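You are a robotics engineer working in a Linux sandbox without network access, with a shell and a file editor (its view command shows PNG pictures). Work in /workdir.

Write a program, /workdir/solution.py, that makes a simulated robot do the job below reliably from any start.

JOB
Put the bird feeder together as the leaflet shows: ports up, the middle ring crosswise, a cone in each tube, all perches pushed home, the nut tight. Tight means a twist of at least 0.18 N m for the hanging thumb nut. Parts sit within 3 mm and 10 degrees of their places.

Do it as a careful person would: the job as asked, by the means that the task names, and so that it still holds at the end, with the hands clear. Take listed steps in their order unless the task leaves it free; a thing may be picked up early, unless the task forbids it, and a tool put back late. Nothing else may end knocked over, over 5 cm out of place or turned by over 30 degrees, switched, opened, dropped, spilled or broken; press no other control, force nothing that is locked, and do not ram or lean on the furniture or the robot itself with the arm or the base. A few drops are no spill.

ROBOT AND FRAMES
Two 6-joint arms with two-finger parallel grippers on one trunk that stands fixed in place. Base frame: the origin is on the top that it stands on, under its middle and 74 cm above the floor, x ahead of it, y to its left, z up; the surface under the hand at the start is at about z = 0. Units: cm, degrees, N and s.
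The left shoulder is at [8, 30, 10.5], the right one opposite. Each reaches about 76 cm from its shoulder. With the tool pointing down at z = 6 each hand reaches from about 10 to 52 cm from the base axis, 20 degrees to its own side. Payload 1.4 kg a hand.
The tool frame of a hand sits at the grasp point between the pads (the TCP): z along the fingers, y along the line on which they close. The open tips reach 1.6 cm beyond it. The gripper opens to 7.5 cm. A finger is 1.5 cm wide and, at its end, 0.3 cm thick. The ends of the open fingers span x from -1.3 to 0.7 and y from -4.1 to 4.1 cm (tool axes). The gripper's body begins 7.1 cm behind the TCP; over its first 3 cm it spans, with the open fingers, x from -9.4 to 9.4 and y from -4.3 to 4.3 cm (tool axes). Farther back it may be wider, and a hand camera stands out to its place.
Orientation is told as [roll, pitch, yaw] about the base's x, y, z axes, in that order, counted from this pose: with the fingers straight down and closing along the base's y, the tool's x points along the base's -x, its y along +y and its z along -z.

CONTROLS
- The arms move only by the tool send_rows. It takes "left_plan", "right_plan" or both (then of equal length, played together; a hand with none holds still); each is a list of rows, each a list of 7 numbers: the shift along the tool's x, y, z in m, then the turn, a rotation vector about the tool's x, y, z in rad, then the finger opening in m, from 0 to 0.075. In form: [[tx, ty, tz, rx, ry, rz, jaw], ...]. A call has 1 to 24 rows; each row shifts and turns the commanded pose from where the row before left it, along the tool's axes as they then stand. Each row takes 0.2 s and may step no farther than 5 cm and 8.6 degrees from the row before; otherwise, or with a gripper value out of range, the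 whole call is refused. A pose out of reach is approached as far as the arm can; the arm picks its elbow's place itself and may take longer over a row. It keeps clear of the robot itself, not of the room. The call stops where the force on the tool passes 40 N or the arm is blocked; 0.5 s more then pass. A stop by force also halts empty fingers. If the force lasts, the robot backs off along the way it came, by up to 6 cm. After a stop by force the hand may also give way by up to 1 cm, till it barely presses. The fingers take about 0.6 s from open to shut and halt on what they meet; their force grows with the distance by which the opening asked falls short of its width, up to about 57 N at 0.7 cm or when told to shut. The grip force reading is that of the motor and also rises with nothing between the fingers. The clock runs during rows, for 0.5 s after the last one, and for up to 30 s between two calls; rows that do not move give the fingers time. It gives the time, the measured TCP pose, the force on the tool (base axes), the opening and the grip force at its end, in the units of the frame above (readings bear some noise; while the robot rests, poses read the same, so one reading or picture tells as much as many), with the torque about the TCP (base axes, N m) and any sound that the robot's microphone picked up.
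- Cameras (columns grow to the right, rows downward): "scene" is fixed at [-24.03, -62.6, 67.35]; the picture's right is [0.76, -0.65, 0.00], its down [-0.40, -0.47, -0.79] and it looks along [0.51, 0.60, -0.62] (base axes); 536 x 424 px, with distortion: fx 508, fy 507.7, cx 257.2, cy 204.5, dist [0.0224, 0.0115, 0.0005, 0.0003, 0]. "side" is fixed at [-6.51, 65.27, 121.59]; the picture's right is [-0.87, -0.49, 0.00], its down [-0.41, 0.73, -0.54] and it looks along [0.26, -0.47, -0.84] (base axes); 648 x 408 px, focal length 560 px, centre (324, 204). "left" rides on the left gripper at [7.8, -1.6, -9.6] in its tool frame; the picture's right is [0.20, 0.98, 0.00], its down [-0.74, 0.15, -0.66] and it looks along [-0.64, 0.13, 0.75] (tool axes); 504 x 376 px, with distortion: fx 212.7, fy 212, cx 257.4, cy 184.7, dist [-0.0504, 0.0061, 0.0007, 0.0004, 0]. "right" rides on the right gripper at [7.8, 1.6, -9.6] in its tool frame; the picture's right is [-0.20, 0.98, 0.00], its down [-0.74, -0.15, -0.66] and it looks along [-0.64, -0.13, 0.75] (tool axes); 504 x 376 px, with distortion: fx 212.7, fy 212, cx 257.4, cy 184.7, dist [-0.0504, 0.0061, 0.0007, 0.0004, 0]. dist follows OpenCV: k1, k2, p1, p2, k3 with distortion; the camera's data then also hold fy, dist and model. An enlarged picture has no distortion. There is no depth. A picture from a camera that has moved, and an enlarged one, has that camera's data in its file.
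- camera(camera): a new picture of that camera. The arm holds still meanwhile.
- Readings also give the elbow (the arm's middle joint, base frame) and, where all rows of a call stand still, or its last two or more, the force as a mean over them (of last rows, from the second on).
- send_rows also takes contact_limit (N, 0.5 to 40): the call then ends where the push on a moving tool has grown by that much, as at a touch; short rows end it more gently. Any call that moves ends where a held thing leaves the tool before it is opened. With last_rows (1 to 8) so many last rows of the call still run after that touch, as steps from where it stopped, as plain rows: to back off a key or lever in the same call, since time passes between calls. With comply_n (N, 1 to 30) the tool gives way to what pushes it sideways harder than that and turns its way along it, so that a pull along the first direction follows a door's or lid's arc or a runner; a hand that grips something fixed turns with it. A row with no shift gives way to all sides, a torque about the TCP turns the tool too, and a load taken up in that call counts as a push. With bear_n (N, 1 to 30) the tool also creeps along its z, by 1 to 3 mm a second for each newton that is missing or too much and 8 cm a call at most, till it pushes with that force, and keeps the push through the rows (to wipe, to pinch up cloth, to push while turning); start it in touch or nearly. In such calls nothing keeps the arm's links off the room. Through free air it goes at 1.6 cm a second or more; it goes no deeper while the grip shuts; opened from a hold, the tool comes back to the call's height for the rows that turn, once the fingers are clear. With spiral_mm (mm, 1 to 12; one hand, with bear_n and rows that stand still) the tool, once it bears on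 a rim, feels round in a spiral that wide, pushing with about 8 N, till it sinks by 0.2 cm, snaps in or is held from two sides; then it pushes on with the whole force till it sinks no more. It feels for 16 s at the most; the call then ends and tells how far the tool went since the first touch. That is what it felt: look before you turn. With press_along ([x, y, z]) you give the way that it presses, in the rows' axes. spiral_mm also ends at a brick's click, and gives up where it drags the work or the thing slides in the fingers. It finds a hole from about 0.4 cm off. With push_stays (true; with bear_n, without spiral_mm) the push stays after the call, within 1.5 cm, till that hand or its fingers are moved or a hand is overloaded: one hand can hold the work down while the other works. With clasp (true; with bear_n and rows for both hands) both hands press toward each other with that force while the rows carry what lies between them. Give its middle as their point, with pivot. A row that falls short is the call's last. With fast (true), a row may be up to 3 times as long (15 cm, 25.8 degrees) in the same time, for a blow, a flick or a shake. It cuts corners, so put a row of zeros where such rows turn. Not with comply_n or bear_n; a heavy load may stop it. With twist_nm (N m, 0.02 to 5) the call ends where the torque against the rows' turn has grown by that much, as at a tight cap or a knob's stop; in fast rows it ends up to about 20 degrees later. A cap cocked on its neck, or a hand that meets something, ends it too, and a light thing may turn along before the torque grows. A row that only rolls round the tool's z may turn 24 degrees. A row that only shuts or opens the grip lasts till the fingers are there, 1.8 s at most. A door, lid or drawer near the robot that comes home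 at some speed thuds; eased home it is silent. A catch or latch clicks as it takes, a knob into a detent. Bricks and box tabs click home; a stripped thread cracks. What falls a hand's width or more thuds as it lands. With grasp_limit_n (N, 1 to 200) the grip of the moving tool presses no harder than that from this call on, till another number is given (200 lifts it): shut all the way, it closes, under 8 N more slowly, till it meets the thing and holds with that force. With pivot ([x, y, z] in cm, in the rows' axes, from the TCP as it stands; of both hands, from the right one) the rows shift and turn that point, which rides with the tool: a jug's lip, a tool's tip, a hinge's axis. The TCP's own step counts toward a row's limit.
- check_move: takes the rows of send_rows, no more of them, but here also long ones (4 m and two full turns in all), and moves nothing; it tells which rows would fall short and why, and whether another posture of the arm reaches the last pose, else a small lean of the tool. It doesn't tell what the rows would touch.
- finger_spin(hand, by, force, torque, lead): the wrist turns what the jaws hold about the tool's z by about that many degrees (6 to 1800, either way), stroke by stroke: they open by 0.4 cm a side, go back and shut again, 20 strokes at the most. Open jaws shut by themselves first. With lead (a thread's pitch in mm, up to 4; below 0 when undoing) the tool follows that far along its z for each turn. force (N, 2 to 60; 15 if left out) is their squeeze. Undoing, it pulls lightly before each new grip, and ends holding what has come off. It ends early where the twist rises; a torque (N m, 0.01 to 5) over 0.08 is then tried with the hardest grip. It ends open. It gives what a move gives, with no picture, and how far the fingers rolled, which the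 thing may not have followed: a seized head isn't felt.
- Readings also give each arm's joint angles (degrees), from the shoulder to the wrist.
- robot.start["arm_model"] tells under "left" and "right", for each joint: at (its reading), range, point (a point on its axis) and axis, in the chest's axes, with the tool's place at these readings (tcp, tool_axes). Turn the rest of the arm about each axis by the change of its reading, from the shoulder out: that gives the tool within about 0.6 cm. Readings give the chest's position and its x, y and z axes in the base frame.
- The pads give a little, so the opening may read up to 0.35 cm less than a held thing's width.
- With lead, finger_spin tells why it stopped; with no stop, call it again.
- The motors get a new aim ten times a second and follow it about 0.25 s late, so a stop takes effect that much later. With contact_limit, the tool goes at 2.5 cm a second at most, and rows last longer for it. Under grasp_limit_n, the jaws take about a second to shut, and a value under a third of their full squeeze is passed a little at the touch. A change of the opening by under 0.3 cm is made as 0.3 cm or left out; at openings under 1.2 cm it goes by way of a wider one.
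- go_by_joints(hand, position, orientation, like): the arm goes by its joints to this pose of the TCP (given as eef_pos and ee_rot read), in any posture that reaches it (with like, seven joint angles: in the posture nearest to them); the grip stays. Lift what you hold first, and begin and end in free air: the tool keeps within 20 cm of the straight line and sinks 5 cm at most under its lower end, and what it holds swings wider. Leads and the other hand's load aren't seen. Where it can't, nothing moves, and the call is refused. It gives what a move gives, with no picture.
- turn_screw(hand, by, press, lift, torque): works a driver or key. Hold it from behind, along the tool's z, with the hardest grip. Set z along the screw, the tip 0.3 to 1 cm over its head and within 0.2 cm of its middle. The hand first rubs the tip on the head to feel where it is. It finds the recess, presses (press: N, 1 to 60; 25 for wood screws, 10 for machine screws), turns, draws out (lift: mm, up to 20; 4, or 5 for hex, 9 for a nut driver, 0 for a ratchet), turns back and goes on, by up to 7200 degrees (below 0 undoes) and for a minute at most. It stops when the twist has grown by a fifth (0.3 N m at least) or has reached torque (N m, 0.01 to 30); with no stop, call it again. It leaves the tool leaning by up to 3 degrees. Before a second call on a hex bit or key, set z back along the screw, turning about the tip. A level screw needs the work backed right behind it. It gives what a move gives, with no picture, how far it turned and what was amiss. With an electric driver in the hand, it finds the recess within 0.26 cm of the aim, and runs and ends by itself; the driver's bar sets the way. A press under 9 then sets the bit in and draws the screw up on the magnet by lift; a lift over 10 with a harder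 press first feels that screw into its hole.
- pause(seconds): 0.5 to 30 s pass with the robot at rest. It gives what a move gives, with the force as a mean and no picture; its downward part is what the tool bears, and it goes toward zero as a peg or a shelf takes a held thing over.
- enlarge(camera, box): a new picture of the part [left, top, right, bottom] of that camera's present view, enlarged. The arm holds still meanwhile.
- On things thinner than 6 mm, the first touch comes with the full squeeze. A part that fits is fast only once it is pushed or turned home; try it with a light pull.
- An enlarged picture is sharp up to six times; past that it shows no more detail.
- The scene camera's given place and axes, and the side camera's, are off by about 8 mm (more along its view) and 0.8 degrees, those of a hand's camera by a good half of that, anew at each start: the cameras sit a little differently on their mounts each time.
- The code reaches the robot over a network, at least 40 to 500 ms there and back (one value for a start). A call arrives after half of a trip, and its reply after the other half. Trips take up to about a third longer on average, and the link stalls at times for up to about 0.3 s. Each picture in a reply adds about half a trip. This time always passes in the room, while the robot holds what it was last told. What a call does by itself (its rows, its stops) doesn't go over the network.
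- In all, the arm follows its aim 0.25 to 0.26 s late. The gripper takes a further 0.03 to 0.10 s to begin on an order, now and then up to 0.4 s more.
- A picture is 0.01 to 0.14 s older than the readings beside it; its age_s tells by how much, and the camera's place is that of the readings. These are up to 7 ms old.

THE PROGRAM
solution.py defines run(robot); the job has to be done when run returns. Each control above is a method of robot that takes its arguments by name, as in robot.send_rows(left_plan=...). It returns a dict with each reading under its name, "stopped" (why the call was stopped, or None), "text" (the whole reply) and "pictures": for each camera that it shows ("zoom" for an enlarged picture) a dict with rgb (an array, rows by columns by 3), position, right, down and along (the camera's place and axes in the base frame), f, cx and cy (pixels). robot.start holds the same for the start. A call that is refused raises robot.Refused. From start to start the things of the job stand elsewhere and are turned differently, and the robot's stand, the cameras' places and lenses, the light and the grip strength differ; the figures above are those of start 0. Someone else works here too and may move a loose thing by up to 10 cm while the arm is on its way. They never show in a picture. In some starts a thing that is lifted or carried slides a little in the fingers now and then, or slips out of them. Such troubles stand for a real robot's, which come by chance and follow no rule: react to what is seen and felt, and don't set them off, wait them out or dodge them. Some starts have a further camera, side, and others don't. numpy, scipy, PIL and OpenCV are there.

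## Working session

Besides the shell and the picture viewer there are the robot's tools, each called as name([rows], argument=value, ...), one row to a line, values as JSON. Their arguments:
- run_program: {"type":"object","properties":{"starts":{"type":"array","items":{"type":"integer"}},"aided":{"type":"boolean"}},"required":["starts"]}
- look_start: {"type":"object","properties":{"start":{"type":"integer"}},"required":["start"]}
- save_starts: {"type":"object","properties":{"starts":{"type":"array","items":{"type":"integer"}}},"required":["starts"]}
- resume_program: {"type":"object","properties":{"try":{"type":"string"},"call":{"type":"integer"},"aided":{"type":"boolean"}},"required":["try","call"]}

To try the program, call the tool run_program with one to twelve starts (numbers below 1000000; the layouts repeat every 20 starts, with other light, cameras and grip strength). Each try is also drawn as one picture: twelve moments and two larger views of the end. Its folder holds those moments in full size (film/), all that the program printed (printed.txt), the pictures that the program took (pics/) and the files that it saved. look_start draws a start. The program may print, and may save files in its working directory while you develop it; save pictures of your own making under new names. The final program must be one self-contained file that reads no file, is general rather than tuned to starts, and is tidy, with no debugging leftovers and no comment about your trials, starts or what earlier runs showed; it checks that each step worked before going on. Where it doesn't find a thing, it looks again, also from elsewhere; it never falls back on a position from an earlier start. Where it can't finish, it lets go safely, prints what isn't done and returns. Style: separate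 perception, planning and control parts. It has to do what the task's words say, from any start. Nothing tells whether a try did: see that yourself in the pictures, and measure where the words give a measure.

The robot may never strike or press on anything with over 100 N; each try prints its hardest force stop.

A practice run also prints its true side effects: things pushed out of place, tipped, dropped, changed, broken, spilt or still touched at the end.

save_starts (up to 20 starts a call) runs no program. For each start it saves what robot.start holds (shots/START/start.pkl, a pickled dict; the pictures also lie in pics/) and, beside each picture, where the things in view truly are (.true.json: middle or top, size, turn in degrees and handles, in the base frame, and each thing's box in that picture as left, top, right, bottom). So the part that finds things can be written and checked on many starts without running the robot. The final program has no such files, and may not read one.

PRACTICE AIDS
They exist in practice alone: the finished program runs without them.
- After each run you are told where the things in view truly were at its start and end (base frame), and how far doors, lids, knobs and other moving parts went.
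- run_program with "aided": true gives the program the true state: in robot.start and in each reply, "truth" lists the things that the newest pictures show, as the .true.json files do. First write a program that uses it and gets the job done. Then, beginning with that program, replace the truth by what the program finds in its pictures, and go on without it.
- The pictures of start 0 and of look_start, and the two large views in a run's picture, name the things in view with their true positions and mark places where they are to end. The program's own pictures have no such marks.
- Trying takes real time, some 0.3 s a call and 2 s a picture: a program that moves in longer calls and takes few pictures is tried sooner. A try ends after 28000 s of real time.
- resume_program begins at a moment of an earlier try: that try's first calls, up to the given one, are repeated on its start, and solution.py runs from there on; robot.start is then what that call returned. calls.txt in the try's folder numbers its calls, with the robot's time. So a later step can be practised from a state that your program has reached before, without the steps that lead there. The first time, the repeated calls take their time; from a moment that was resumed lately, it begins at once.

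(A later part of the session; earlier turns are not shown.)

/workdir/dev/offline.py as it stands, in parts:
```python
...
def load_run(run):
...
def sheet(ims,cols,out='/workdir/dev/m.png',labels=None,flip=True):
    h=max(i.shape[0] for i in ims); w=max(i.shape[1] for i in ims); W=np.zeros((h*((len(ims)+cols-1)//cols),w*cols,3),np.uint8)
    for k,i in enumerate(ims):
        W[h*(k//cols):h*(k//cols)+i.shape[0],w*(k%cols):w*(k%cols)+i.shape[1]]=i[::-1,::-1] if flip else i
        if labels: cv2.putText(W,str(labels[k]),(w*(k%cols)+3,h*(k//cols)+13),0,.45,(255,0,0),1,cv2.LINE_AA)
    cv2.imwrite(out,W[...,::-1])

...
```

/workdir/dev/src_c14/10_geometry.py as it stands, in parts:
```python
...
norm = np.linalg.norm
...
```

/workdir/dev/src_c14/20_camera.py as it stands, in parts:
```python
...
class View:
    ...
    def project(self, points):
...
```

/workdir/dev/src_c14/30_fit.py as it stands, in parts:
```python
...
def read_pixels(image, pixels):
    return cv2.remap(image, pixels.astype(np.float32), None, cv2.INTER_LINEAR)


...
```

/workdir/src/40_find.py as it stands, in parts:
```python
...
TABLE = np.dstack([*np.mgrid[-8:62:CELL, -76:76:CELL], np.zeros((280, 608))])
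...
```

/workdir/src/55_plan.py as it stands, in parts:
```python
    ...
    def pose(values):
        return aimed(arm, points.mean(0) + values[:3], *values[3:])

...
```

```bash
cd /workdir; cat src/55_plan.py; cat dev/drill.py
```

```text
# ======================================================================================
# Planning: where to look from, how to grasp, where to work
# ======================================================================================

SIGHT = np.array([1.8, 0, 3.0])         # the camera has a free view through this point of the tool
HOVER = shift(4.5 * Z)
PALM_LEVEL = ROD_TOP - 12               # with a part lower than this, the hand's body is beside the rod
CHANCE = np.random.default_rng(0)


def climb(merit, low, high, draws=1000, steps=120):
    """The values in these bounds with the highest merit found; None if none has any."""
    starts = CHANCE.uniform(low, high, (draws, len(low)))
    peaks = []
    for best, values in sorted(((merit(values), values) for values in starts), key=lambda peak: -peak[0])[:4]:
        for size in np.geomspace(0.06, 0.01, steps):
            step = np.clip(values + CHANCE.normal(0, size * np.subtract(high, low)), low, high)
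            best, values = max((best, values), (merit(step), step), key=lambda peak: peak[0])
        peaks.append((best, values))
    best, values = max(peaks, key=lambda peak: peak[0])
    print("   climb", merit.__qualname__.split(".")[0], np.array([peak[0] for peak in peaks]), values.round())  # DEV
    return values if best > 0 else None


def aimed(arm, target, aside, tilt, lean, roll, distance):
    """A pose of the hand from which its camera looks at the target."""
    eye = arm.camera[:3, 3]
    return (hand_pose(target, heading(target - arm.foot) + aside, tilt) @ turn(X, lean) @ turn(Z, roll)
            @ shift(-eye - distance * unit(SIGHT - eye)))


def detail(view, points):
    """From 0 to 1, how well a view shows each of these points of the table."""
    rays = view.eye - points
    free = read_pixels(view.free, view.project(points)[None])[0] * (-rays @ view.pose[:3, 2] > 1)
    return free * np.minimum(1, np.maximum(unit(rays)[:, 2], points[:, 2] > 8) * 900 / np.sum(rays ** 2, 1))


def survey_postures(space, points, count, tilts=(-25, 30), clearance=3.5):
    """Postures whose views between them show the points several times over."""
    arm, options = space.arm, []
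    for _ in range(6000):
        tool = aimed(arm, CHANCE.choice(points), *CHANCE.uniform((-180, tilts[0], -30, 0, 23), (180, tilts[1], 30, 0, 34)))
        if len(options) < 10 * count + 20 and space.comfort(tool, clearance=clearance) > 0.45:
            options.append((arm.chain.reach(tool), detail(arm.prospect(tool), points)))
    wanted, chosen = np.ones(len(points)), []
    while options and len(chosen) < count:
        q, shown = options.pop(np.argmax([wanted @ shown for _, shown in options]))
        wanted *= 1 - 0.5 * shown
        chosen.append(q)
    return chosen


def tour(start, postures):
    """The postures in an order that keeps the way short."""
    order, left = [start], list(postures)
    while left:
        order.append(left.pop(np.argmin([travel(order[-1], q) for q in left])))
    return order[1:]


def grasp_at(point, azimuth, tilt):
    """The hand with its finger tips either side of the point."""
    return hand_pose(point, azimuth, tilt) @ shift((-np.clip(tilt / 75, -0.5, 0.56), 0, -1.58))


def grasp_of(kind, azimuth, tilt, foot=(0, 0, 0)):
    """The hand that holds such a part upright with its foot there."""
    return grasp_at(foot + kind.grip * Z + kind.bite * direction(azimuth), azimuth, tilt)


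def opening_for(kind):
    return min(OPEN, kind.width + 1.8)


def viewing_opening(kind):
    """An opening with which the fingers leave the view on such a part free."""
    return min(OPEN, 4 * kind.width)


def crossing(scene, arm, spot):
    """By how many degrees the arm has to swing past the base to get there."""
    inward = -np.sign(arm.foot[1])
    return max(0, inward * (heading(spot - arm.foot) - heading(scene.base.middle - arm.foot)))


def ease_of(space, tool, kind):
    """How comfortable it is to come down to a pose from above, and to shut the fingers on such a part."""
    ease, wide = 1, opening_for(kind)
    for height, opening, clearance in ((0, wide, 0.2), (0, (wide + kind.width) / 2, 0.1), (0, kind.width, 0.1),
                                       (1.5, wide, 0.2), (3, wide, 0.2), (HOVER[2, 3], viewing_opening(kind), 0.2)):
        ease = ease and min(ease, space.comfort(shift(height * Z) @ tool, opening, clearance))
    return ease / (1 + crossing(space.scene, space.arm, tool[:3, 3]) / 20)


def meeting(scene, ring, perch, side):
    """Poses of the ring and of the perch in its socket's mouth that suit both arms."""
    arms = holder, pusher = ring.carrier, perch.carrier
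    spaces = [Space(arm, scene, partner=[]) for arm in arms]
    mouth = socket_pose(side, 0)
    across = heading((inverse(ring.pose @ mouth))[:3, 1]) - heading(inverse(perch.pose)[:3, 2])

    def poses(values):
        *spot, aside, tilt, roll, twist = values
        place = hand_pose(spot, heading(spot - holder.foot) + aside, tilt) @ turn(Z, roll) @ ring.pose
        return place, mouth @ turn(Z, across + twist)

    def merit(values):
        place, seat = poses(values)
        socket, postures, ease = place @ seat, [], 1
        tools = [place @ inverse(ring.pose)] + [socket @ shift(out * Z) @ inverse(perch.pose) for out in (-1.8, PERCH_CLEAR)]
        for arm, tool, push in zip((holder, pusher, pusher), tools, (PERCH_PUSH, -PERCH_PUSH, 0)):
            q = arm.chain.reach(tool, -20)
            if q is None:
                return -9
            strained = q + arm.chain.strain(q, push * socket[:3, 2], inverse(tool) @ socket)
            ease = min(ease, arm.chain.margin(q) / 26, (arm.chain.margin(strained) + 6) / 26)
            postures.append(q)
        if ease < 0.3:
            return ease - 5
        gap = arms_gap(holder, *postures[:2])
        room = min(spaces[0].clearance(postures[0]), spaces[1].clearance(postures[1]),
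                   spaces[1].clearance(postures[2]) + 1)
        if min(gap - 0.8, room - 1.5) < 0:
            return min(gap - 0.8, room - 1.5) / 5
        off_base = norm((socket[:3, 3] - scene.base.middle)[:2])
        return (ease + min(gap / 2, 1) + room / FAR + 0.3 * min(off_base / 14, 1) - 2.3
                - 0.004 * sum(crossing(scene, arm, values[:3]) for arm in arms)
                - 0.01 * values[2] - 0.5 * np.sin(np.radians(values[6])) ** 2)

    for draws in (2500, 5000, 10000):
        values = climb(merit, (12, -28, 6, -80, 0, -150, -90), (48, 28, 35, 80, 90, 150, 270), draws)
        if values is not None:
            return poses(values)
    raise Trouble("no room to bring a perch to its ring")


def lookout(space, points, distances, liking=lambda eye: 1, blinds=()):
    """A posture from which the camera sees all the points, or else most; the present one if that will do."""
    arm = space.arm

    def worth(tool, spare=0.0):
        q, view = arm.chain.reach(tool), arm.prospect(tool)
        if q is None:
            return -9
        seen = view.shows(view.project(points), 15) & unhidden(points, view, [*view.blinds, *blinds])
        lack = np.maximum(0, (np.mean(~seen) - spare, 1 - space.clearance(q, OPEN) / 2.5, 1 - arm.chain.margin(q) / 8)).sum()
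        return liking(view.eye) - 0.3 + spare - (1 + 3 * lack if lack else 0)

    def pose(values):
        return aimed(arm, points.mean(0) + values[:3], *values[3:])

    if worth(arm.goal) > 0.5 and norm(arm.prospect(arm.goal).eye - points.mean(0)) < distances[1] + 3:
        return arm.q_goal
    for draws, spare in ((400, 0), (3000, 0), (3000, 0.25)):
        values = climb(lambda values: worth(pose(values), spare), (-8, -8, -10, -90, 0, -25, -40, distances[0]),
                       (8, 8, 10, 90, 85, 25, 40, distances[1]), draws, 60)
        if values is not None:
            return arm.chain.reach(pose(values))
    return None


def sidestep(space):
    """A posture near the present one that is well clear of everything."""
    arm = space.arm

    def merit(change):
        q = arm.q_goal + change
        spare = min(space.clearance(q) - 3, (arm.chain.margin(q) - 5) / 5, 1)
        return spare + (1 - travel(arm.q_goal, q) / 60 if spare > 0 else 0)

    change = climb(merit, [-0.8] * 6, [0.8] * 6, 150, 40)
    return arm.home if change is None else arm.q_goal + change


def top_grasps(part):
    """(liking, pose of the hand) for taking a part from above."""
    axis = part.place[:3, 2]
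    if part.kind is PERCH:
        under = 0.5 if part.middle[2] > 1.5 else 0.25
        return [(1 - abs(tilt + 10) / 30 - abs(lean) / 100, shift(part.middle) @ turn(axis, lean)
                 @ grasp_at(end * axis - under * Z, heading(end * axis), tilt))
                for end in (0.2, -0.2) for tilt in (10, 0, -10, -20) for lean in range(-30, 31, 5)]
    foot, yaw = part.place[:3, 3], heading(part.place[:3, 0])
    if part.tumbled:                    # the fingers stay above its sockets or, if it lies upside down, beside them
        if axis[2] > -0.3:
            grasps = [grasp_at(2.1 * Z + 0.3 * np.sign(tilt) * direction(aside), aside, tilt)
                      for aside in range(0, 360, 6) for tilt in range(-45, 91, 15)]
        else:
            grasps = [RING_FLIP @ grasp_at(1.2 * Z, side + aside, tilt)
                      for side in (0, 180) for aside in range(-45, 46, 15) for tilt in (-30, 55)]
        return [(1 - abs(tool[2, 1]) - abs(tool[2, 0] - 0.5) / 3, tool)
                for tool in part.place @ grasps if abs(tool[2, 1]) < 0.3]
    if abs(axis[2]) < 0.9:
        return [(0.5 + under - (abs(tilt) + abs(lean)) / 100, shift(part.middle) @ turn(axis, lean)
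                 @ grasp_at(0.3 * axis - under * Z, heading(end * axis), tilt))
                for end in (1, -1) for under in (0.5, 0.25) for tilt in (0, 15, -15) for lean in range(-30, 31, 15)]
    if part.kind in RINGS:
        return [(1 - (abs(tilt) + abs(aside)) / 100, grasp_at(foot + 0.5 * Z, yaw + side + aside, tilt))
                for side in (0, 180) for aside in range(-45, 46, 15) for tilt in range(-30, 21, 10)]
    return [(1 - abs(tilt) / 150 - abs(off) / 2, grasp_at(foot + part.kind.grip * Z, azimuth, tilt) @ shift(off * X))
            for azimuth in range(0, 360, 10) for tilt in range(-30, 31, 15) for off in (0, 0.3, -0.3)]


def from_above(scene, parts, arms):
    """(ease, arm, part, pose of the hand) for the one of the parts that is handiest from above.

    Only if there is no other way does the hand come nearer than usual to the robot itself.
    """
    options = [(0, None, None, None)]
    for berth in (0.6, 0.1, -0.4):
        for part, arm in itertools.product(parts, arms):
            space = Space(arm, scene, without=[part], partner=[], berth=berth)
            options += [(ease_of(space, tool, part.kind) * liking * CHANCE.uniform(0.95, 1), arm, part, tool)
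                        for liking, tool in top_grasps(part)]
        if any(ease for ease, *_ in options):
            break
    return max(options, key=lambda option: option[0])


def obstacle(scene, parts, arms):
    """The loose part that has to go first so that one of these arms can grasp one of these parts, or None."""
    loose = [part for part in scene.parts[1:] if part.carrier is None]
    bare = copy.copy(scene)
    bare.parts = [part for part in scene.parts if part not in loose]
    ease, _, wanted, _ = from_above(bare, parts, arms)
    near = sorted(loose, key=lambda part: norm(part.middle - wanted.middle))[1:4] if ease else []
    return next((part for part in near if from_above(scene, [part], scene.free_arms)[0]), None)


def threading_ways(scene, kind, seat):
    """(ease, arm, grasp, yaw of the part) for bringing a part down the rod to that pose."""
    foot, ways = scene.base.place[:3, 3], []
    for arm in scene.arms:
        space = Space(arm, scene, without=[scene.held_by(arm), scene.base], partner=[])
        for tilt, azimuth in itertools.product(kind.tilts, range(-120, 121, 6)):
            ease = min(space.comfort(grasp_of(kind, azimuth, tilt, foot + height * Z), OPEN, 0.6)
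                       for height in np.linspace(seat[2, 3], ROD_TOP + 2.5, 4))
            aside = wrapped(azimuth - heading(seat[:3, 0]), 180) if kind.period > 1 else 0
            if ease and abs(aside) < 58:
                ease *= 1 - (abs(aside) + abs(wrapped(azimuth - heading(foot - arm.foot)))) / 400
                ways.append((ease * CHANCE.uniform(0.93, 1), arm, grasp_of(kind, aside, tilt), azimuth - aside))
    if not ways:
        raise Trouble(f"no hand can bring the {kind.name} down the rod")
    return sorted(ways, key=lambda way: -way[0])


def stroke_range(scene, arm, grasp, heights):
    """The yaws, in clockwise order, through which a hand with that grasp can turn the nut."""
    space = Space(arm, scene, without=[scene.held_by(arm)], partner=[])
    spots = transform(scene.base.place, np.outer(heights, Z))

    def free(yaw):
        postures = [arm.chain.reach(shift(spot) @ turn(Z, yaw) @ grasp) for spot in spots]
        return all(q is not None and arm.chain.margin(q) > 8 and space.clearance(q, 4) > 0.3 for q in postures)

    runs = [list(run) for is_free, run in itertools.groupby(range(150, -151, -3), free) if is_free]
    return max(runs, key=len, default=[0])


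def holding(part, spot, yaw):
    """The pose of the hand that holds its part upright at the spot."""
    return shift(spot) @ turn(Z, yaw) @ inverse(part.pose)


def palm_gap(part):
    """How far the edge of the hand's body stays from the axis of the part that it holds."""
    axis = inverse(part.pose)
    return -transform(axis, PALM_EDGE)[:2] @ unit(axis[:2, 2])


def righting_way(scene, kind, seat, place):
    """(arm, pose of the part, pose of the hand, yaw on the rod) for taking hold of a part that is off its seat.

    The hand leans with the part, so that its body stays clear of the rod as it rights it.
    """
    spaces, options = {arm: Space(arm, scene, without=[scene.base], partner=[]) for arm in scene.arms}, []
    for (ease, arm, grasp, yaw), pitch in itertools.product(threading_ways(scene, kind, seat), (0, 4, 8, 12, 16)):
        spin = yaw - heading(place[:3, 0])
        pose = place @ turn(Z, spin - wrapped(spin, kind.period))
        tool = (shift(place[:3, 3]) @ turn(Z, heading(pose[:3, 0])) @ grasp
                @ shift(FINGER_TIPS) @ turn(Y, -pitch) @ shift(-FINGER_TIPS))
        held = Part(kind, inverse(tool) @ pose)
        lack = max(0, 0.7 - palm_gap(held)) * (seat[2, 3] < PALM_LEVEL)
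        ease *= min(spaces[arm].comfort(hand, OPEN, 0.6) for hand in (tool, holding(held, seat[:3, 3], yaw)))
        options.append((ease / (1 + 5 * lack + pitch / 30), arm, pose, tool, yaw))
    return max(options, key=lambda option: option[0])[1:]


def handiest(scene, parts, ways):
    """(ease, arm, part, its pose, grasp, yaw on the rod) for taking up one of the parts in one of the ways.

    A part looks the same from several sides, so its pose may be told as turned.
    """
    distinct = {}
    for ease, arm, grasp, yaw in ways:
        distinct.setdefault((arm, grasp.round(3).tobytes()), (ease, arm, grasp, yaw))
    options = []
    for part in parts:
        spaces = {arm: Space(arm, scene, without=[part], partner=[]) for arm in scene.arms}
        for angle in range(0, 360, max(part.kind.period, 10)):
            pose = part.place @ turn(Z, angle)
            options += [(ease * ease_of(spaces[arm], pose @ grasp, part.kind), arm, part, pose, grasp, yaw)
                        for ease, arm, grasp, yaw in distinct.values()]
    best = max(options, key=lambda option: option[0])
    print("   handiest", best[1].name, round(best[0], 2), round(best[-1]))  # DEV
    return best


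def staging_place(scene, part, taker, grasp):
    """Where a held part can be set down so that an arm can take it up with that grasp, or None."""
    giver, kind = part.carrier, part.kind
    spaces = [Space(arm, scene, without=[part], partner=[]) for arm in (giver, taker)]
    corners, outline = np.concatenate(scene.trays), kind.points[::5]

    def place(values):
        spot = scene.under(values)
        azimuth = heading(spot - taker.foot) + values[2]
        return shift(spot) @ turn(Z, azimuth - heading(grasp[:3, 2])) @ part.rest

    def turned(values):
        return place(values) @ turn(Z, values[3] // kind.period * kind.period)

    def merit(values):
        room = min(3, spaces[0].gap(balls(transform(place(values), outline), 0)).min())
        ease = ease_of(spaces[1], place(values) @ grasp, kind) if room > 1.2 else 0
        return ease and ease * room * ease_of(spaces[0], turned(values) @ inverse(part.pose), kind)

    values = climb(merit, (*corners.min(0) - 3, -60, 0), (*corners.max(0) + 3, 60, 359), 3000, 40)
    return None if values is None else turned(values)


def spare_place(scene, part):
    """Where a held part can be set down out of the way, if need be where it came from.

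    A ring that had tumbled goes down as nearly upright as may be, so that it settles on its foot.
    """
    arm, kind = part.carrier, part.kind
    space, corners = Space(arm, scene, without=[part], partner=[]), np.concatenate(scene.trays)
    lying = np.eye(4) if kind in RINGS else make_pose(part.origin[:3, :3])
    closing, most_lean = part.pose[1, :3], 90 * Part(kind, part.origin).tumbled

    def place(x, y, yaw, lean=0):
        return shift(scene.under(np.array([x, y]))) @ turn(Z, yaw) @ kind.grounded(lying @ turn(closing, lean))

    def merit(values):
        room = min(FAR, space.gap(balls(transform(place(*values[:3]), kind.points[::5]), 0)).min())
        ease = ease_of(space, place(*values) @ inverse(part.pose), kind) if room > 1.2 else 0
        return ease * room / (1 + norm(values[:2] - part.middle[:2]) / 50 + (values[3] / 35) ** 4)

    values = climb(merit, (*corners.min(0), 0, -most_lean), (*corners.max(0), 360, most_lean), 2000 + 40 * most_lean, 40)
    return part.origin if values is None else place(*values)

# practice only: drop carried parts on purpose and see whether they are found and taken again
_play=play; DEV.fuse=None
def play(paths,rest=0,**o):
    arm=next(iter(paths))
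    if DEV.fuse is not None and arm is DEV.dropper and len(paths[arm])>1:
        if len(paths[arm])>DEV.fuse:
            n=min(DEV.fuse+2,20); DEV.fuse=None; rf=arm.rows_for
            arm.rows_for=lambda aims:[r[:6]+[.075 if i>=len(aims)-3 else r[6]] for i,r in enumerate(rf(aims))]
            try: _play({arm:paths[arm][:n]})
            finally: del arm.rows_for
            arm.set_jaw(OPEN); raise Trouble('DROP at %s'%arm.place[:3,3])
        DEV.fuse-=len(paths[arm])
    return _play(paths,rest,**o)
def truths(b):
    T={}
    for n in b.fixed:
        b.look_from(n)
        for t in DEV.truth or []: T[tuple(t['centre'])]=t
    return list(T.values())
def main(robot):
    global ATTEMPTS
    ATTEMPTS=4; b=Assembly(robot); b.persist(b.survey); b.persist(b.square_up); DEV.check(b,'ready')
    rng=np.random.default_rng(int(abs(sum(robot.start['left_joint angles'])*1000+robot.start['right_eef_pos'][0]*7777)))
    seats={k:shift(h*Z)@turn(Z,a) for k,h,a in LEAFLET[::-1]}; sc=b.scene; real_loose=b.loose
    order=[k for _ in range(3) for k in rng.permutation(np.array([RING,FULL_RING,CONE,TUBE,TUBE,PERCH,PERCH,WASHER,NUT,ROOF],object))]
    results=[]; made=0
    def get(kind):
        if kind in RINGS and kind is not FULL_RING: return b.fetch(b.loose(*RINGS),b.arms),None
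        if kind is PERCH: return b.fetch(b.loose(PERCH),b.arms),None
        return b.take_for_rod(kind,seats[kind])
    for kind in order:
        if _time.time()-DEV.t0>5300: break
        if not any(p.kind is (RING if kind is FULL_RING else kind) for p in sc.parts) or (kind is FULL_RING and (made or sum(p.kind is PERCH for p in sc.parts)<3)): continue
        b.__dict__.pop('loose',0); before=truths(b)
        try:
            if kind is FULL_RING: made=1; b.persist(b.ready_ring)
            part,yaw=b.persist(get,kind)
        except Trouble as t: print('!! SKIP',kind.name,t); b.withdraw(); continue
        arm=DEV.dropper=part.carrier; DEV.fuse=int(rng.integers(0,3) if rng.random()<.45 else rng.integers(3,22))
        try:
            if yaw is None:
                for _ in range(200):
                    q=arm.chain.reach(hand_pose(np.array([rng.uniform(15,42),rng.uniform(-25,25),rng.uniform(12,28)]),rng.uniform(-90,90),rng.uniform(0,70)))
                    if q is not None and Space(arm,sc,partner=[]).clearance(q)>3: break
            else: q=arm.chain.reach(holding(part,sc.base.place[:3,3]+(ROD_TOP+2.5)*Z,yaw))
            b.go(arm,q); DEV.fuse=None; arm.set_jaw(OPEN); print('DROP at end',arm.place[:3,3])
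        except Trouble as t: print(t)
        DEV.fuse=None; arm.set_jaw(OPEN); play({arm:[]},6); b.free_hands(); old=list(sc.parts); DEV.check(b,'dropped '+kind.name); c0=DEV.calls
        with suppress(Trouble):
            for a in b.arms: b.go(a,a.home)
        for t in truths(b):
            if all(norm(np.subtract(t['centre'],u['centre']))>.5 for u in before): print('   NOW',t['name'],t['centre'],t['yaw'],t['tilt'])
        def loose(*kinds):
            for _ in range(3):
                ps=[p for p in sc.parts if p.kind in kinds and not p.tumbled and p not in old]
                if ps: return ps
                b.search()
            raise Trouble('UNFOUND')
        b.loose=loose; ok=False
        for attempt in range(4):
            try:
                if attempt: b.free_hands(); b.square_up()
                part,_=get(RING if kind in RINGS else kind) if kind is not FULL_RING or attempt>1 else get(kind); ok=True; break
            except Trouble as t:
                print('!!',DEV.calls,t); DEV.check(b,'trouble')
                if 'UNFOUND' in str(t): break
        results.append('%s:%d:%s'%(kind.name,c0,attempt if ok else 'FAIL')); print('RESULT',results[-1],DEV.calls-c0)
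        try:
            if ok: b.put(part,spare_place(sc,part))
            else: b.withdraw()
        except Trouble as t: print('!! put',t); b.withdraw()
    b.withdraw(); print(' '.join(results))
```

```bash
cd /workdir/dev; cat offline.py; cat t147.py; cat t149.py; cat devlog.py; nproc; grep -n "seek tube" ../runs/042_start{4,3,10,1}/dev.txt | cut -c1-260
```

```text
import glob,pickle,sys,time
def load(upto='99'):
    g={'__name__':'sol'}
    import types
    m=types.ModuleType('sol'); sys.modules['sol']=m
    for f in sorted(glob.glob('/workdir/src/*.py')):
        if f.split('/')[-1][:2]<=upto: exec(compile(open(f).read(),f,'exec'),m.__dict__)
    exec(compile(open('/workdir/dev/devlog.py').read(),'devlog','exec'),m.__dict__)
    return {k:v for k,v in m.__dict__.items() if not k.startswith('__')}
globals().update(load())
np.set_printoptions(precision=2,suppress=True,linewidth=200)
class Obj: pass
def picture(run,ref):
    return cv2.imdecode(np.fromfile(run+'/views.bin',np.uint8,ref[1],offset=ref[0]) if isinstance(ref,tuple) else ref,1)
class Lazy(View):
    @cached_property
    def rgb(self): return picture(self._run,self._ref)
def lazy(run,d):
    v=Lazy.__new__(Lazy); v.__dict__.update(d); v._ref=v.__dict__.pop('rgb'); v._run=run; v._ridges={}; v.blinds=[]
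    return v
def load_run(run):
    if '/' not in run: run=sorted(glob.glob(f'/workdir/runs/{run}*'))[0]
    L=pickle.load(open(run+'/log.pkl','rb')); V=[]
    for d in L['views']:
        v=lazy(run,d); V.append(v)
        for p,w in d.get('hands',[]): v.blinds+=hand_shapes(p,w)
    L['views']=V; A={}
    for d in L['arms']:
        a=Obj(); a.__dict__.update(d)
        for k in('chain','motors'): c=Chain.__new__(Chain); c.__dict__.update(d[k]); setattr(a,k,c)
        A[a.name]=a; DEV.upgrade(a)
    L['arms']=A
    return L
def sheet(ims,cols,out='/workdir/dev/m.png',labels=None,flip=True):
    h=max(i.shape[0] for i in ims); w=max(i.shape[1] for i in ims); W=np.zeros((h*((len(ims)+cols-1)//cols),w*cols,3),np.uint8)
    for k,i in enumerate(ims):
        W[h*(k//cols):h*(k//cols)+i.shape[0],w*(k%cols):w*(k%cols)+i.shape[1]]=i[::-1,::-1] if flip else i
        if labels: cv2.putText(W,str(labels[k]),(w*(k%cols)+3,h*(k//cols)+13),0,.45,(255,0,0),1,cv2.LINE_AA)
    cv2.imwrite(out,W[...,::-1])

def overlay(view,px,su,scale=1,crop=None):
    im=view.rgb; o=np.zeros(2)
    if crop and len(px):
        c=(px.min(0)+px.max(0))/2; half=max((px.max(0)-px.min(0)).max()/2*1.15,20); o=c-half; scale=crop/(2*half)
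        im=cv2.warpAffine(im,np.array([[scale,0,-o[0]*scale],[0,scale,-o[1]*scale]]),(crop,crop),flags=cv2.INTER_CUBIC)
    else: im=cv2.warpAffine(im,np.array([[scale,0,0],[0,scale,0.]]),(int(im.shape[1]*scale),int(im.shape[0]*scale)),flags=cv2.INTER_LINEAR)
    for p,s in zip((px-o)*scale,su): cv2.circle(im,tuple(int(x) for x in p*16),12,(255,255,255) if s>.4 else (255,0,0),-1,cv2.LINE_AA,4)
    return im
def fit_images(rec,V,**k): return [overlay(V[i],px,su,**k) for i,_,px,su in rec['views']]
def rectify(v,T,a,b,ra,rb,o=np.zeros(3),s=50):
    A,B=np.meshgrid(np.arange(ra[0],ra[1],1/s),np.arange(rb[0],rb[1],1/s))
    im=read_pixels(v.rgb,v.project(transform(T,o+A[...,None]*a+B[...,None]*b))); im=np.uint8(255*(im/255.)**.6)
    for k in range(int(np.ceil(ra[0])),int(ra[1])+1):
        for m in range(int(np.ceil(rb[0])),int(rb[1])+1): cv2.circle(im,(int((k-ra[0])*s),int((m-rb[0])*s)),1,(255,0,0) if k and m else (0,255,0),-1)
        cv2.putText(im,str(k),(int((k-ra[0])*s),10),0,.35,(255,0,0),1)
    for m in range(int(np.ceil(rb[0])),int(rb[1])+1): cv2.putText(im,str(m),(0,int((m-rb[0])*s)),0,.35,(255,0,0),1)
    return im
def load_check(run,call):
    import io,zlib,base64
    L=pickle.load(open(glob.glob(f'/workdir/runs/{run}*')[0]+'/log.pkl','rb')); G=sys.modules['sol'].__dict__
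    class U(pickle.Unpickler):
        def persistent_load(u,k): return None if k=='robot' else G[k]
    job=U(io.BytesIO(zlib.decompress(base64.b64decode(L['checks'][call][1])))).load()
    for a in job.arms: DEV.upgrade(a)
    return job
"t147.py RUN check first last: the search of a run again, offline"
from offline import *
run=sys.argv[1]; job=load_check(run,int(sys.argv[2])); L=load_run(run); sc=job.scene
V=[v for v in L['views'] if int(sys.argv[3])<=v.call<=int(sys.argv[4]) and v.h!='fixed' and v.focal[0]<230]
sc.__dict__.setdefault('nearest',9); sc.__dict__.setdefault('refuted',[])
for p in list(sc.parts):
    if p.carrier: sc.lose(p)
print(len(V),[k.name for k in sc.lost.elements()]); t=time.time()
job.take_stock(V); print(time.time()-t)
for p in sc.parts: print(p.kind.name,p.middle,p.place[:3,2],round(from_above(sc,[p],job.arms)[0],2) if p is not sc.base else '')
for p in sc.parts[1:]:
    if not from_above(sc,[p],job.arms)[0]: o=obstacle(sc,[p],job.arms); print('blocked',p.kind.name,o and o.kind.name)
"t149.py RUN:first-last:x,y,z ...: the three best views of each place"
from offline import *
ims=[];lab=[]
for spec in sys.argv[1:]:
    run,c,p=spec.split(':'); L=load_run('042_start'+run+'/'[:0] if '_' not in run else run.replace('_','_start')) if '_' in run else load_run('/workdir/runs/042_start'+run)
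    a,b=map(int,c.split('-')); P=np.array(p.split(','),float)
    V=[v for v in L['views'] if a<=v.call<=b and v.h!='fixed']
    vs=best_views(V,P,3); vs+=vs[-1:]*(3-len(vs))
    for v in vs:
        px=v.project(P+5*unit(cube(1,1)[[4,10,12,14,16,22]])); ims.append(overlay(v,px,np.ones(len(px)),crop=210)); lab.append('%s %d'%(run,v.call))
sheet(ims,9,labels=lab,flip=False)

import pickle as _pk, time as _time, io as _io, base64 as _b64, zlib as _zl, traceback as _tb
class _Dev:
    def __init__(s): s.views=[]; s.moves=[]; s.tag=''; s.truth=None; s.calls=0; s.t0=_time.time(); s.reply=None; s.fits=[]; s.notes=[]; s.checks={}; s.arms=[]
    def view(s,arm,view,reply):
        s.calls+=1; view.h=arm.name if arm else 'fixed'; view.tag=s.tag; view.call=s.calls; view.truth=s.truth=reply.get('truth')
        view.hands=[(a.place,a.width) for a in ((arm,arm.partner) if arm else ())]
        view.index=len(s.views); s.views.append({k:(s.spool(v) if k=='rgb' else v) for k,v in view.__dict__.items() if k not in('blinds','edges','grain','hsv','free') and not k.startswith('_')})
    def spool(s,rgb):
        data=cv2.imencode('.png',rgb)[1].tobytes()
        with open('views.bin','ab') as f: at=f.tell(); f.write(data)
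        return at,len(data)
    def move(s,arm,plan,options,reply):
        s.calls+=1; s.truth=reply.get('truth'); s.reply=reply
        s.moves.append(dict(call=s.calls,h=arm.name,tag=s.tag,opt=options,aim=arm.aim,told=arm.told,q=arm.q,q_goal=arm.q_goal,pose=arm.place,goal=arm.goal,d={k:v for k,v in reply.items() if k!='pictures'}))
        extra=[l for l in reply['text'].split('\n') if not l.startswith(('left_','right_','chest','time_s','left joints allow','right joints allow','stops so far'))]
        if extra: print('   [%d]'%s.calls,arm.name,' | '.join(extra)[:200])
    def fit(s,guesses,views,marks):
        rec=dict(tag=s.tag,call=s.calls,poses=[g.pose for g in guesses],support=[g.support for g in guesses],views=[])
        for j,v in enumerate(views):
            px=[];su=[]
            for i,g in enumerate(guesses):
                m=marks[i*len(views)+j]
                if len(m)>2:
                    _,p,n,ga=project_marks(g.shape,g.pose,m,v); px.append(p); su.append(nearest_edges(v,p,n,np.hypot(.02*norm(ga,axis=1),.9))[1])
            rec['views'].append((getattr(v,'index',None),v.pose,np.concatenate(px).astype(np.float32) if px else np.zeros((0,2)),np.concatenate(su).astype(np.float16) if px else np.zeros(0)))
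        s.fits.append(rec)
    def true(s,word):
        return [t for t in s.truth or [] if word in t['name']]
    def check(s,job,label):
        job.label=label; G=globals(); names={id(v):k for k,v in G.items() if isinstance(v,(Kind,Shape)) or (isinstance(v,type) and v.__module__==Kind.__module__)}
        class P(_pk.Pickler):
            def persistent_id(p,o): return 'robot' if o is job.robot else names.get(id(o))
        for v in [a.lens for a in job.arms]+list(job.fixed.values()): v.rgb=v.rgb*0; v.__dict__.pop('hsv',0)
        f=_io.BytesIO(); P(f).dump(job); s.checks[s.calls]=(label,_b64.b64encode(_zl.compress(f.getvalue())).decode()); s.tag=label
        print('== call',s.calls,label,'t=%.0f'%(s.reply['time_s'] if s.reply else 0),'real',round(_time.time()-s.t0))
    def restore(s,robot):
        G=globals()
        if 'STATE' not in G: return None
        class U(_pk.Unpickler):
            def persistent_load(u,k): return robot if k=='robot' else G[k]
        job=U(_io.BytesIO(_zl.decompress(_b64.b64decode(STATE[1])))).load(); s.arms=job.arms; s.calls=STATE[0]
        job.__dict__.setdefault('skew',None); sc=job.scene
        for a in job.arms: s.upgrade(a)
        if sc and not hasattr(sc,'forks'):
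            sc.unchecked,sc.rise,sc.forks=None,0,[]; sc.mounted=[Part(k,shift(h*Z)@turn(Z,a)) for (k,h,a),_ in zip(LEAFLET,sc.mounted)]; sc.note_fixtures()
        return job
    def upgrade(s,a):
        if not hasattr(a.motors,'drift'):
            for c in (a.motors,a.chain): c.offsets,c.drift,c.low,c.high=a.offsets,np.zeros(3),a.motors.low,a.motors.high
    def save(s,job=None):
        arms=[dict(name=a.name,offsets=a.motors.offsets,camera=a.camera,mount=a.mount,chain=a.chain.__dict__,motors=a.motors.__dict__) for a in s.arms]
        _pk.dump(dict(views=s.views,moves=s.moves,arms=arms,fits=s.fits,notes=s.notes,checks=s.checks),open('log.pkl','wb')); print('real',round(_time.time()-s.t0),'cpu',round(_time.process_time()),'calls',s.calls,'pics',len(s.views))
DEV=_Dev()
_print=print; _lines=[]
def print(*a,**k):
    f=_io.StringIO(); _print(*a,file=f); _lines.append(f.getvalue())
    if __name__=='sol': _print(*a)
    else: open('dev.txt','a').write(f.getvalue())
np.set_printoptions(precision=2,suppress=True,linewidth=200)
def run(robot):
    try: main(robot)
    except Exception: print(_tb.format_exc())
    DEV.save(); _print(''.join([l for l in _lines if l.startswith('==')][-1:]+[l[:110].strip()+'\n' for l in _lines if l.startswith('!!')][-4:]),''.join(_lines)[-160:])
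2
../runs/042_start4/dev.txt:22:  seek tube 0.48/1.00(27.4 26.8 2.17; 1.00) 0.48/1.00(17.4 26.9 2.20; 1.00) 0.40/1.00(37.5 26.9 2.16; 1.00) 0.22/1.00(13.8 18.5 2.33; 1.00) 0.21/1.00(40.4 41.0 1.81; 1.00)
../runs/042_start4/dev.txt:342:  seek tube 0.24/1.00(15.7 -44.7 2.13; 1.00) 0.18/1.00(19.0 -39.2 2.27; 1.00) 0.17/1.00(19.0 -22.3 2.25; 1.00)
../runs/042_start4/dev.txt:343:  seek tube 0.41/0.99(42.3 60.4 2.85; 0.00) 0.30/0.99(25.1 -62.9 2.85; 0.02) -0.10/0.00(28.6 -73.6 3.10; 0.00)
../runs/042_start3/dev.txt:16:  seek tube 0.55/1.00(17.7 25.5 2.13; 1.00) 0.52/1.00(27.7 25.8 2.24; 1.00) 0.47/1.00(37.8 26.1 2.15; 1.00) 0.29/1.00(18.1 35.1 2.22; 1.00) 0.29/1.00(27.4 35.0 2.32; 1.00)
../runs/042_start3/dev.txt:61:  seek tube 0.17/1.00(15.4 -21.3 2.29; 1.00) 0.15/1.00(23.8 -26.8 2.29; 1.00) 0.14/1.00(16.7 -44.5 2.27; 1.00)
../runs/042_start3/dev.txt:62:  seek tube 0.38/0.99(16.1 -63.2 1.90; -0.03) 0.31/0.99(21.0 -61.1 3.09; 0.03) -0.02/0.98(20.0 -67.1 2.31; 0.05)
../runs/042_start10/dev.txt:22:  seek tube 0.49/1.00(19.6 24.7 2.21; 1.00) 0.49/1.00(39.7 24.2 2.19; 1.00) 0.46/1.00(29.7 24.4 2.17; 1.00) 0.24/1.00(15.9 16.6 2.06; 1.00) 0.19/1.00(23.7 -27.2 2.29; 1.00)
../runs/042_start10/dev.txt:65:  seek tube 0.15/1.00(27.7 -19.2 2.32; 1.00) 0.15/1.00(28.6 -27.3 2.29; 1.00) 0.15/1.00(31.9 -49.1 2.35; 1.00)
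../runs/042_start10/dev.txt:66:  seek tube 0.35/0.99(19.0 65.9 2.29; -0.05) 0.33/0.99(18.3 -63.3 2.37; 0.02) -0.10/0.00(15.1 65.6 2.50; 0.00)
../runs/042_start1/dev.txt:22:  seek tube 0.47/1.00(23.5 20.1 2.01; 1.00) 0.40/1.00(43.5 19.4 2.23; 1.00) 0.37/1.00(33.6 19.7 2.10; 1.00) 0.20/1.00(23.2 -30.9 2.33; 1.00) 0.18/1.00(24.4 -48.7 2.24; 1.00)
../runs/042_start1/dev.txt:194:  seek tube 0.25/1.00(50.6 -33.1 2.29; 1.00) 0.15/1.00(25.0 -48.8 2.25; 1.00) 0.15/1.00(25.8 -35.8 2.40; 1.00)
../runs/042_start1/dev.txt:195:  seek tube 0.43/0.99(15.3 -72.7 2.50; -0.00) 0.38/0.99(11.4 -70.5 2.08; -0.06) -0.10/0.00(9.4 35.6 3.10; 0.00)
```

```bash
cd /workdir; cat src/30_fit.py; grep -n "def " src/20_camera.py src/10_geometry.py src/15_shapes.py src/50_space.py | cut -c1-150
```

```text
# ======================================================================================
# Perception: fitting shapes to the edges in pictures
# ======================================================================================

@dataclass(eq=False)
class Guess:
    """Where a shape is thought to be. Its doubt counts along the given axes."""
    shape: Shape
    pose: np.ndarray
    doubt: np.ndarray
    axes: np.ndarray = field(default_factory=lambda: np.eye(3))
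    support: float = 0.0                # the share of its edges that the pictures show


def unhidden(points, view, blinds):
    """Which points are in the picture with none of the (shape, pose) in front of them."""
    seen = view.shows(view.project(points), 2) & ((points - view.eye) @ view.pose[:3, 2] > 1)
    for shape, pose in blinds:
        back = inverse(pose)
        seen[seen] = ~shape.hides(transform(back, points[seen]), transform(back, view.eye))
    return seen


def visible_marks(shape, pose, view, others=(), most=220):
    marks = shape.outline(transform(inverse(pose), view.eye))
    marks = marks[view.shows(view.project(transform(pose, shape.marks[marks])))][:3 * most]
    blinds = [*view.blinds, *others, (shape, pose)]
    return marks[unhidden(transform(pose, shape.marks[marks]), view, blinds)][:most]


def project_marks(shape, pose, marks, view):
    """Their places, their pixels, the edges' normals there, and the pixels along these per cm."""
    points, tangents = transform(pose, shape.marks[marks]), shape.tangents[marks] @ pose[:3, :3].T
    pixels = view.project(points)
    normals = unit(view.project(points + 0.01 * tangents) - pixels)[:, ::-1] * [1, -1]
    across = unit(np.cross(points - view.eye, tangents))
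    gain = np.sum((view.project(points + 0.01 * across) - pixels) * normals, 1) / 0.01
    return points, pixels, normals, across * gain[:, None]


def read_pixels(image, pixels):
    return cv2.remap(image, pixels.astype(np.float32), None, cv2.INTER_LINEAR)


def edge_strength(edges, pixels, normals):
    """For rows of pixels, each row with one normal: how strong an edge runs across it."""
    doubled = np.c_[normals[:, 0] ** 2 - normals[:, 1] ** 2, 2 * normals[:, 0] * normals[:, 1]]
    return np.einsum("nkd,nd->nk", read_pixels(edges, pixels), doubled)


def nearest_edges(view, pixels, normals, reach):
    """How many pixels along each normal the likeliest edge lies, and how sure that is."""
    span = np.ceil(min(2.5 * reach.max(), 40)) + 1
    steps = np.arange(-span, span + 1)
    across = pixels[:, None] + steps[:, None] * normals[:, None]
    along = normals[:, None, ::-1] * [1, -1]
    line = sum(edge_strength(view.edges, across + k * along, normals) for k in (-2.5, 0, 2.5)) / 2
    before, here, after = line[:, :-2], line[:, 1:-1], line[:, 2:]
    peak = (here >= before) & (here > after) & (here > view.grain)
    offsets = steps[1:-1] + (after - before) / np.where(peak, 4 * here - 2 * before - 2 * after, 1e9)
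    sureness = np.where(peak, 1 - view.grain / np.maximum(here, view.grain), 0)
    sureness *= np.exp(-0.5 * (offsets / reach[:, None]) ** 2)
    best = np.arange(len(pixels)), sureness.argmax(1)
    return offsets[best], sureness[best]


def fit(guesses, views, reach=0.15, view_doubts=None):
    """Moves the guesses till their edges lie on those in the views, from about reach cm off."""
    bodies = [*guesses, *views]
    starts = [body.pose for body in bodies]
    axes = [np.kron(np.eye(2), guess.axes) for guess in guesses] + [np.eye(6)] * len(views)
    view_doubts = view_doubts or [VIEW_DOUBT if len(views) > 1 else SURE] * len(views)
    stiffness = np.concatenate([guess.doubt for guess in guesses] + view_doubts) ** -2
    steps = np.zeros((len(bodies), 6))
    pairs = list(itertools.product(enumerate(guesses), enumerate(views, len(guesses))))
    for lap, slack in enumerate(np.r_[np.geomspace(reach, 0.02, 9), 0.02, 0.02, 0.02]):
        if lap % 6 == 0:
            marks = [visible_marks(guess.shape, guess.pose, view,
                                   [(other.shape, other.pose) for other in guesses if other is not guess])
                     for (_, guess), (_, view) in pairs]
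        curvature, slope = np.diag(stiffness), -stiffness * steps.ravel()
        found, sought = np.zeros((2, len(guesses)))
        for ((i, guess), (j, view)), chosen in zip(pairs, marks):
            if len(chosen) < 3:
                continue
            points, pixels, normals, gains = project_marks(guess.shape, guess.pose, chosen, view)
            spread = np.hypot(slack * norm(gains, axis=1), 0.9)
            offsets, sureness = nearest_edges(view, pixels, normals, spread)
            rows = np.zeros((len(chosen), *steps.shape))
            rows[:, i] = np.c_[gains, np.cross(points - guess.pose[:3, 3], gains)] @ axes[i]
            rows[:, j] = -np.c_[gains, np.cross(points - view.eye, gains)]
            rows = rows.reshape(len(chosen), -1)
            weighted = rows.T * sureness / spread ** 2 * min(1, 60 / len(chosen))
            curvature, slope = curvature + weighted @ rows, slope + weighted @ offsets
            found[i], sought[i] = found[i] + sureness.sum(), sought[i] + len(chosen)
        steps += np.linalg.solve(curvature, slope).reshape(steps.shape)
        for body, start, frame, step in zip(bodies, starts, axes, steps):
            body.pose = nudged(start, frame @ step)
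    for guess, share in zip(guesses, found / np.maximum(sought, 20)):
        guess.support = share
    DEV.fit(guesses, views, marks)  # DEV
    for view, start in zip(views, starts[len(guesses):]):
        view.pose = start


def scan(shape, pose, views, offsets, blur, others=()):
    """How well the shape's edges meet those in the views when it is shifted by each offset."""
    total, count = np.zeros(len(offsets)), 0
    for view in views:
        marks = visible_marks(shape, pose, view, others, 100)
        if len(marks) > 2:
            points, _, normals, gains = project_marks(shape, pose, marks, view)
            ridges = view.ridges(blur * np.median(norm(gains, axis=1)))
            strength = edge_strength(ridges, view.project(points[:, None] + offsets), normals)
            total, count = total + np.sum(np.maximum(strength, 0) ** 2, 0), count + len(marks)
    return total / max(count, 20)


def lattice(first, second, radius, step):
    """Offsets on a square grid along two directions."""
    ticks = np.arange(-int(radius / step), int(radius / step) + 1) * step
    return (ticks[:, None, None] * first + ticks[:, None] * second).reshape(-1, 3)


def slab(radius, step):
    """Offsets on three level grids, close over each other."""
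    return np.concatenate([lattice(X, Y, radius, step) + height * Z for height in (-0.24, 0, 0.24)])


def cube(radius, step):
    ticks = np.arange(-round(radius / step), round(radius / step) + 1) * step
    return np.array(list(itertools.product(ticks, repeat=3)))


def best_match(shape, poses, views, offsets, blur, loyalty=0.0):
    """The score and the pose that the views bear out best, of the poses shifted by the offsets.

    With loyalty, the first pose as it stands wins unless another is better by that share.
    """
    matches, lengths = [], norm(offsets, axis=1)
    for pose in poses:
        strangeness = np.maximum(np.sqrt(lengths / max(lengths.max(), 0.1)), 0.4 * bool(matches))
        scores = scan(shape, pose, views, offsets, blur) * (1 - loyalty * strangeness)
        matches.append((scores.max(), shift(offsets[scores.argmax()]) @ pose))
    return max(matches, key=lambda match: match[0])

src/20_camera.py:6:def doubt(shifts, degrees):
src/20_camera.py:19:    def __init__(self, picture):
src/20_camera.py:33:    def eye(self):
src/20_camera.py:36:    def move(self, change):
src/20_camera.py:40:    def project(self, points):
src/20_camera.py:51:    def local_rays(self, pixels):
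src/20_camera.py:56:    def shows(self, pixels, border=0):
src/20_camera.py:59:    def frame(self, points):
src/20_camera.py:67:    def hsv(self):
src/20_camera.py:72:    def finger_colour(self):
src/20_camera.py:76:    def free(self):
src/20_camera.py:85:    def edges(self):
src/20_camera.py:94:    def grain(self):
src/20_camera.py:98:    def ridges(self, width):
src/20_camera.py:115:def find_features(view):
src/20_camera.py:125:def match_features(first, second):
src/20_camera.py:144:def epipolar_system(pose_a, pose_b, rays_a, rays_b, scale):
src/20_camera.py:157:def match_views(views):
src/20_camera.py:165:def calibrate_arms(arms, views, pairs):
src/20_camera.py:205:def triangulate(views, pairs):
src/10_geometry.py:16:def unit(v):
src/10_geometry.py:20:def rotation(vector):
src/10_geometry.py:24:def rotation_vector(matrix):
src/10_geometry.py:28:def make_pose(matrix=np.eye(3), position=(0, 0, 0)):
src/10_geometry.py:34:def shift(vector):
src/10_geometry.py:38:def turn(axis, degrees):
src/10_geometry.py:42:def inverse(pose):
src/10_geometry.py:46:def transform(pose, points):
src/10_geometry.py:50:def nudged(pose, step):
src/10_geometry.py:55:def difference(goal, pose):
src/10_geometry.py:60:def orthonormal(columns):
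src/10_geometry.py:65:def heading(vector):
src/10_geometry.py:69:def direction(degrees):
src/10_geometry.py:73:def wrapped(degrees, period=360):
src/10_geometry.py:77:def angle_between(a, b):
src/10_geometry.py:81:def hand_pose(position, azimuth, tilt):
src/10_geometry.py:89:    def __init__(self, model, chest):
src/10_geometry.py:101:    def move(self, change):
src/10_geometry.py:106:    def links(self, q):
src/10_geometry.py:116:    def forward(self, q):
src/10_geometry.py:119:    def jacobian(self, q, rider=np.eye(4)):
src/10_geometry.py:125:    def give(self, readings):
src/10_geometry.py:133:    def true(self, readings):
src/10_geometry.py:138:    def readings(self, q, rounds=1):
src/10_geometry.py:145:    def within_limits(self, readings, spare):
src/10_geometry.py:148:    def strain(self, q, force, rider):
src/10_geometry.py:152:    def solve(self, goal, seed):
src/10_geometry.py:164:    def margin(self, q):
src/10_geometry.py:169:    def reach(self, goal, margin=2):
src/15_shapes.py:6:def loft(loops):
src/15_shapes.py:13:def lathe(profile, sides=32):
src/15_shapes.py:19:def blocks(levels):
src/15_shapes.py:25:def square_bar(profile):
src/15_shapes.py:32:    def __init__(self, *pieces, spacing=0.25):
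src/15_shapes.py:53:    def joined(self, other, pose=np.eye(4)):
src/15_shapes.py:62:    def only(self, chosen):
src/15_shapes.py:68:    def focused(self, height, spread):
src/15_shapes.py:73:    def outline(self, eye):
src/15_shapes.py:79:    def hides(self, points, eye):
src/15_shapes.py:88:    def sample(self, count):
src/50_space.py:6:def balls(points, radius):
src/50_space.py:12:def rod_of_balls(start, end, count, radius):
src/50_space.py:28:    def __init__(self, arm, q, opening=OPEN, told=False):
src/50_space.py:47:def gap_between(first, second):
src/50_space.py:51:def arms_gap(arm, q, other_q):
src/50_space.py:62:def travel(start, goal):
src/50_space.py:66:def screened(points, eye, spheres):
src/50_space.py:76:    def __init__(self, arm, scene, without=(), partner=None, berth=0.6):
src/50_space.py:91:    def gap(self, spheres):
src/50_space.py:95:    def gaps(self, q, opening=None):
src/50_space.py:111:    def clearance(self, q, opening=None):
src/50_space.py:114:    def advance(self, start, goal, needs):
src/50_space.py:125:    def route(self, start, goal, margin):
src/50_space.py:129:        def needs(q):
src/50_space.py:151:    def shortened(self, way, needs):
src/50_space.py:165:    def comfort(self, tool, opening=None, clearance=0.0):
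```

```bash
cd /workdir/dev; grep -h -n "NOW\|DROP\|RESULT\|^== " ../runs/042_start4/dev.txt | cut -c1-150; cat > t150.py <<'E'
"top-down mosaics of the table from a run's hand views"
from offline import *
ims=[];lab=[]
for spec in sys.argv[1:]:
    s,c=spec.split(':'); L=load_run('/workdir/runs/042_start'+s if '_' not in s else '/workdir/runs/'+s); a,b=map(int,c.split('-'))
    V=[v for v in L['views'] if a<=v.call<=b and v.h!='fixed' and v.focal[0]<230]
    cells=TABLE; tot=0; W=0
    for view in V:
        pixels, rays = view.project(cells), view.eye - cells
        w = read_pixels(view.free, pixels) * (-rays @ view.pose[:3, 2] > 1)
        w *= (np.maximum(rays[..., 2], 0) / norm(rays, axis=2) ** 3 * view.focal[0] ** 2)**2
        tot=tot+w[...,None]*read_pixels(np.float32(view.rgb),pixels); W=W+w
    im=np.uint8(tot/(W[...,None]+1e-3)); ims.append(im); lab.append(spec)
sheet(ims,2,labels=lab)
E
python3 t150.py 4:1053-1185 3:202-405 13:0-150 10:210-352 1:0-150 6:0-150
```

```text
33:== call 169 ready t=220 real 494
37:DROP at [ 27.34 -25.27  13.31]
38:== call 189 dropped perch t=258 real 579
39:   NOW wooden perch [29.0, -30.0, 0.8] 118.0 81
69:RESULT perch:189:0 143
85:== call 376 trouble t=507 real 1073
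112:== call 470 trouble t=660 real 1438
189:DROP at [27.13  4.06 27.86]
190:== call 690 dropped ring t=1010 real 2069
191:   NOW wooden perch [41.5, 4.5, 1.9] -138.0 33
192:   NOW port ring [37.0, 0.4, 1.5] 42.0 180
193:   NOW wooden perch [32.5, -3.6, 2.0] -137.0 73
308:RESULT ring:690:0 329
320:DROP at [36.25 11.48 20.39]
321:== call 1053 dropped tube t=1493 real 2620
322:   NOW clear seed tube [36.3, -3.8, 2.5] -1.0 90
```

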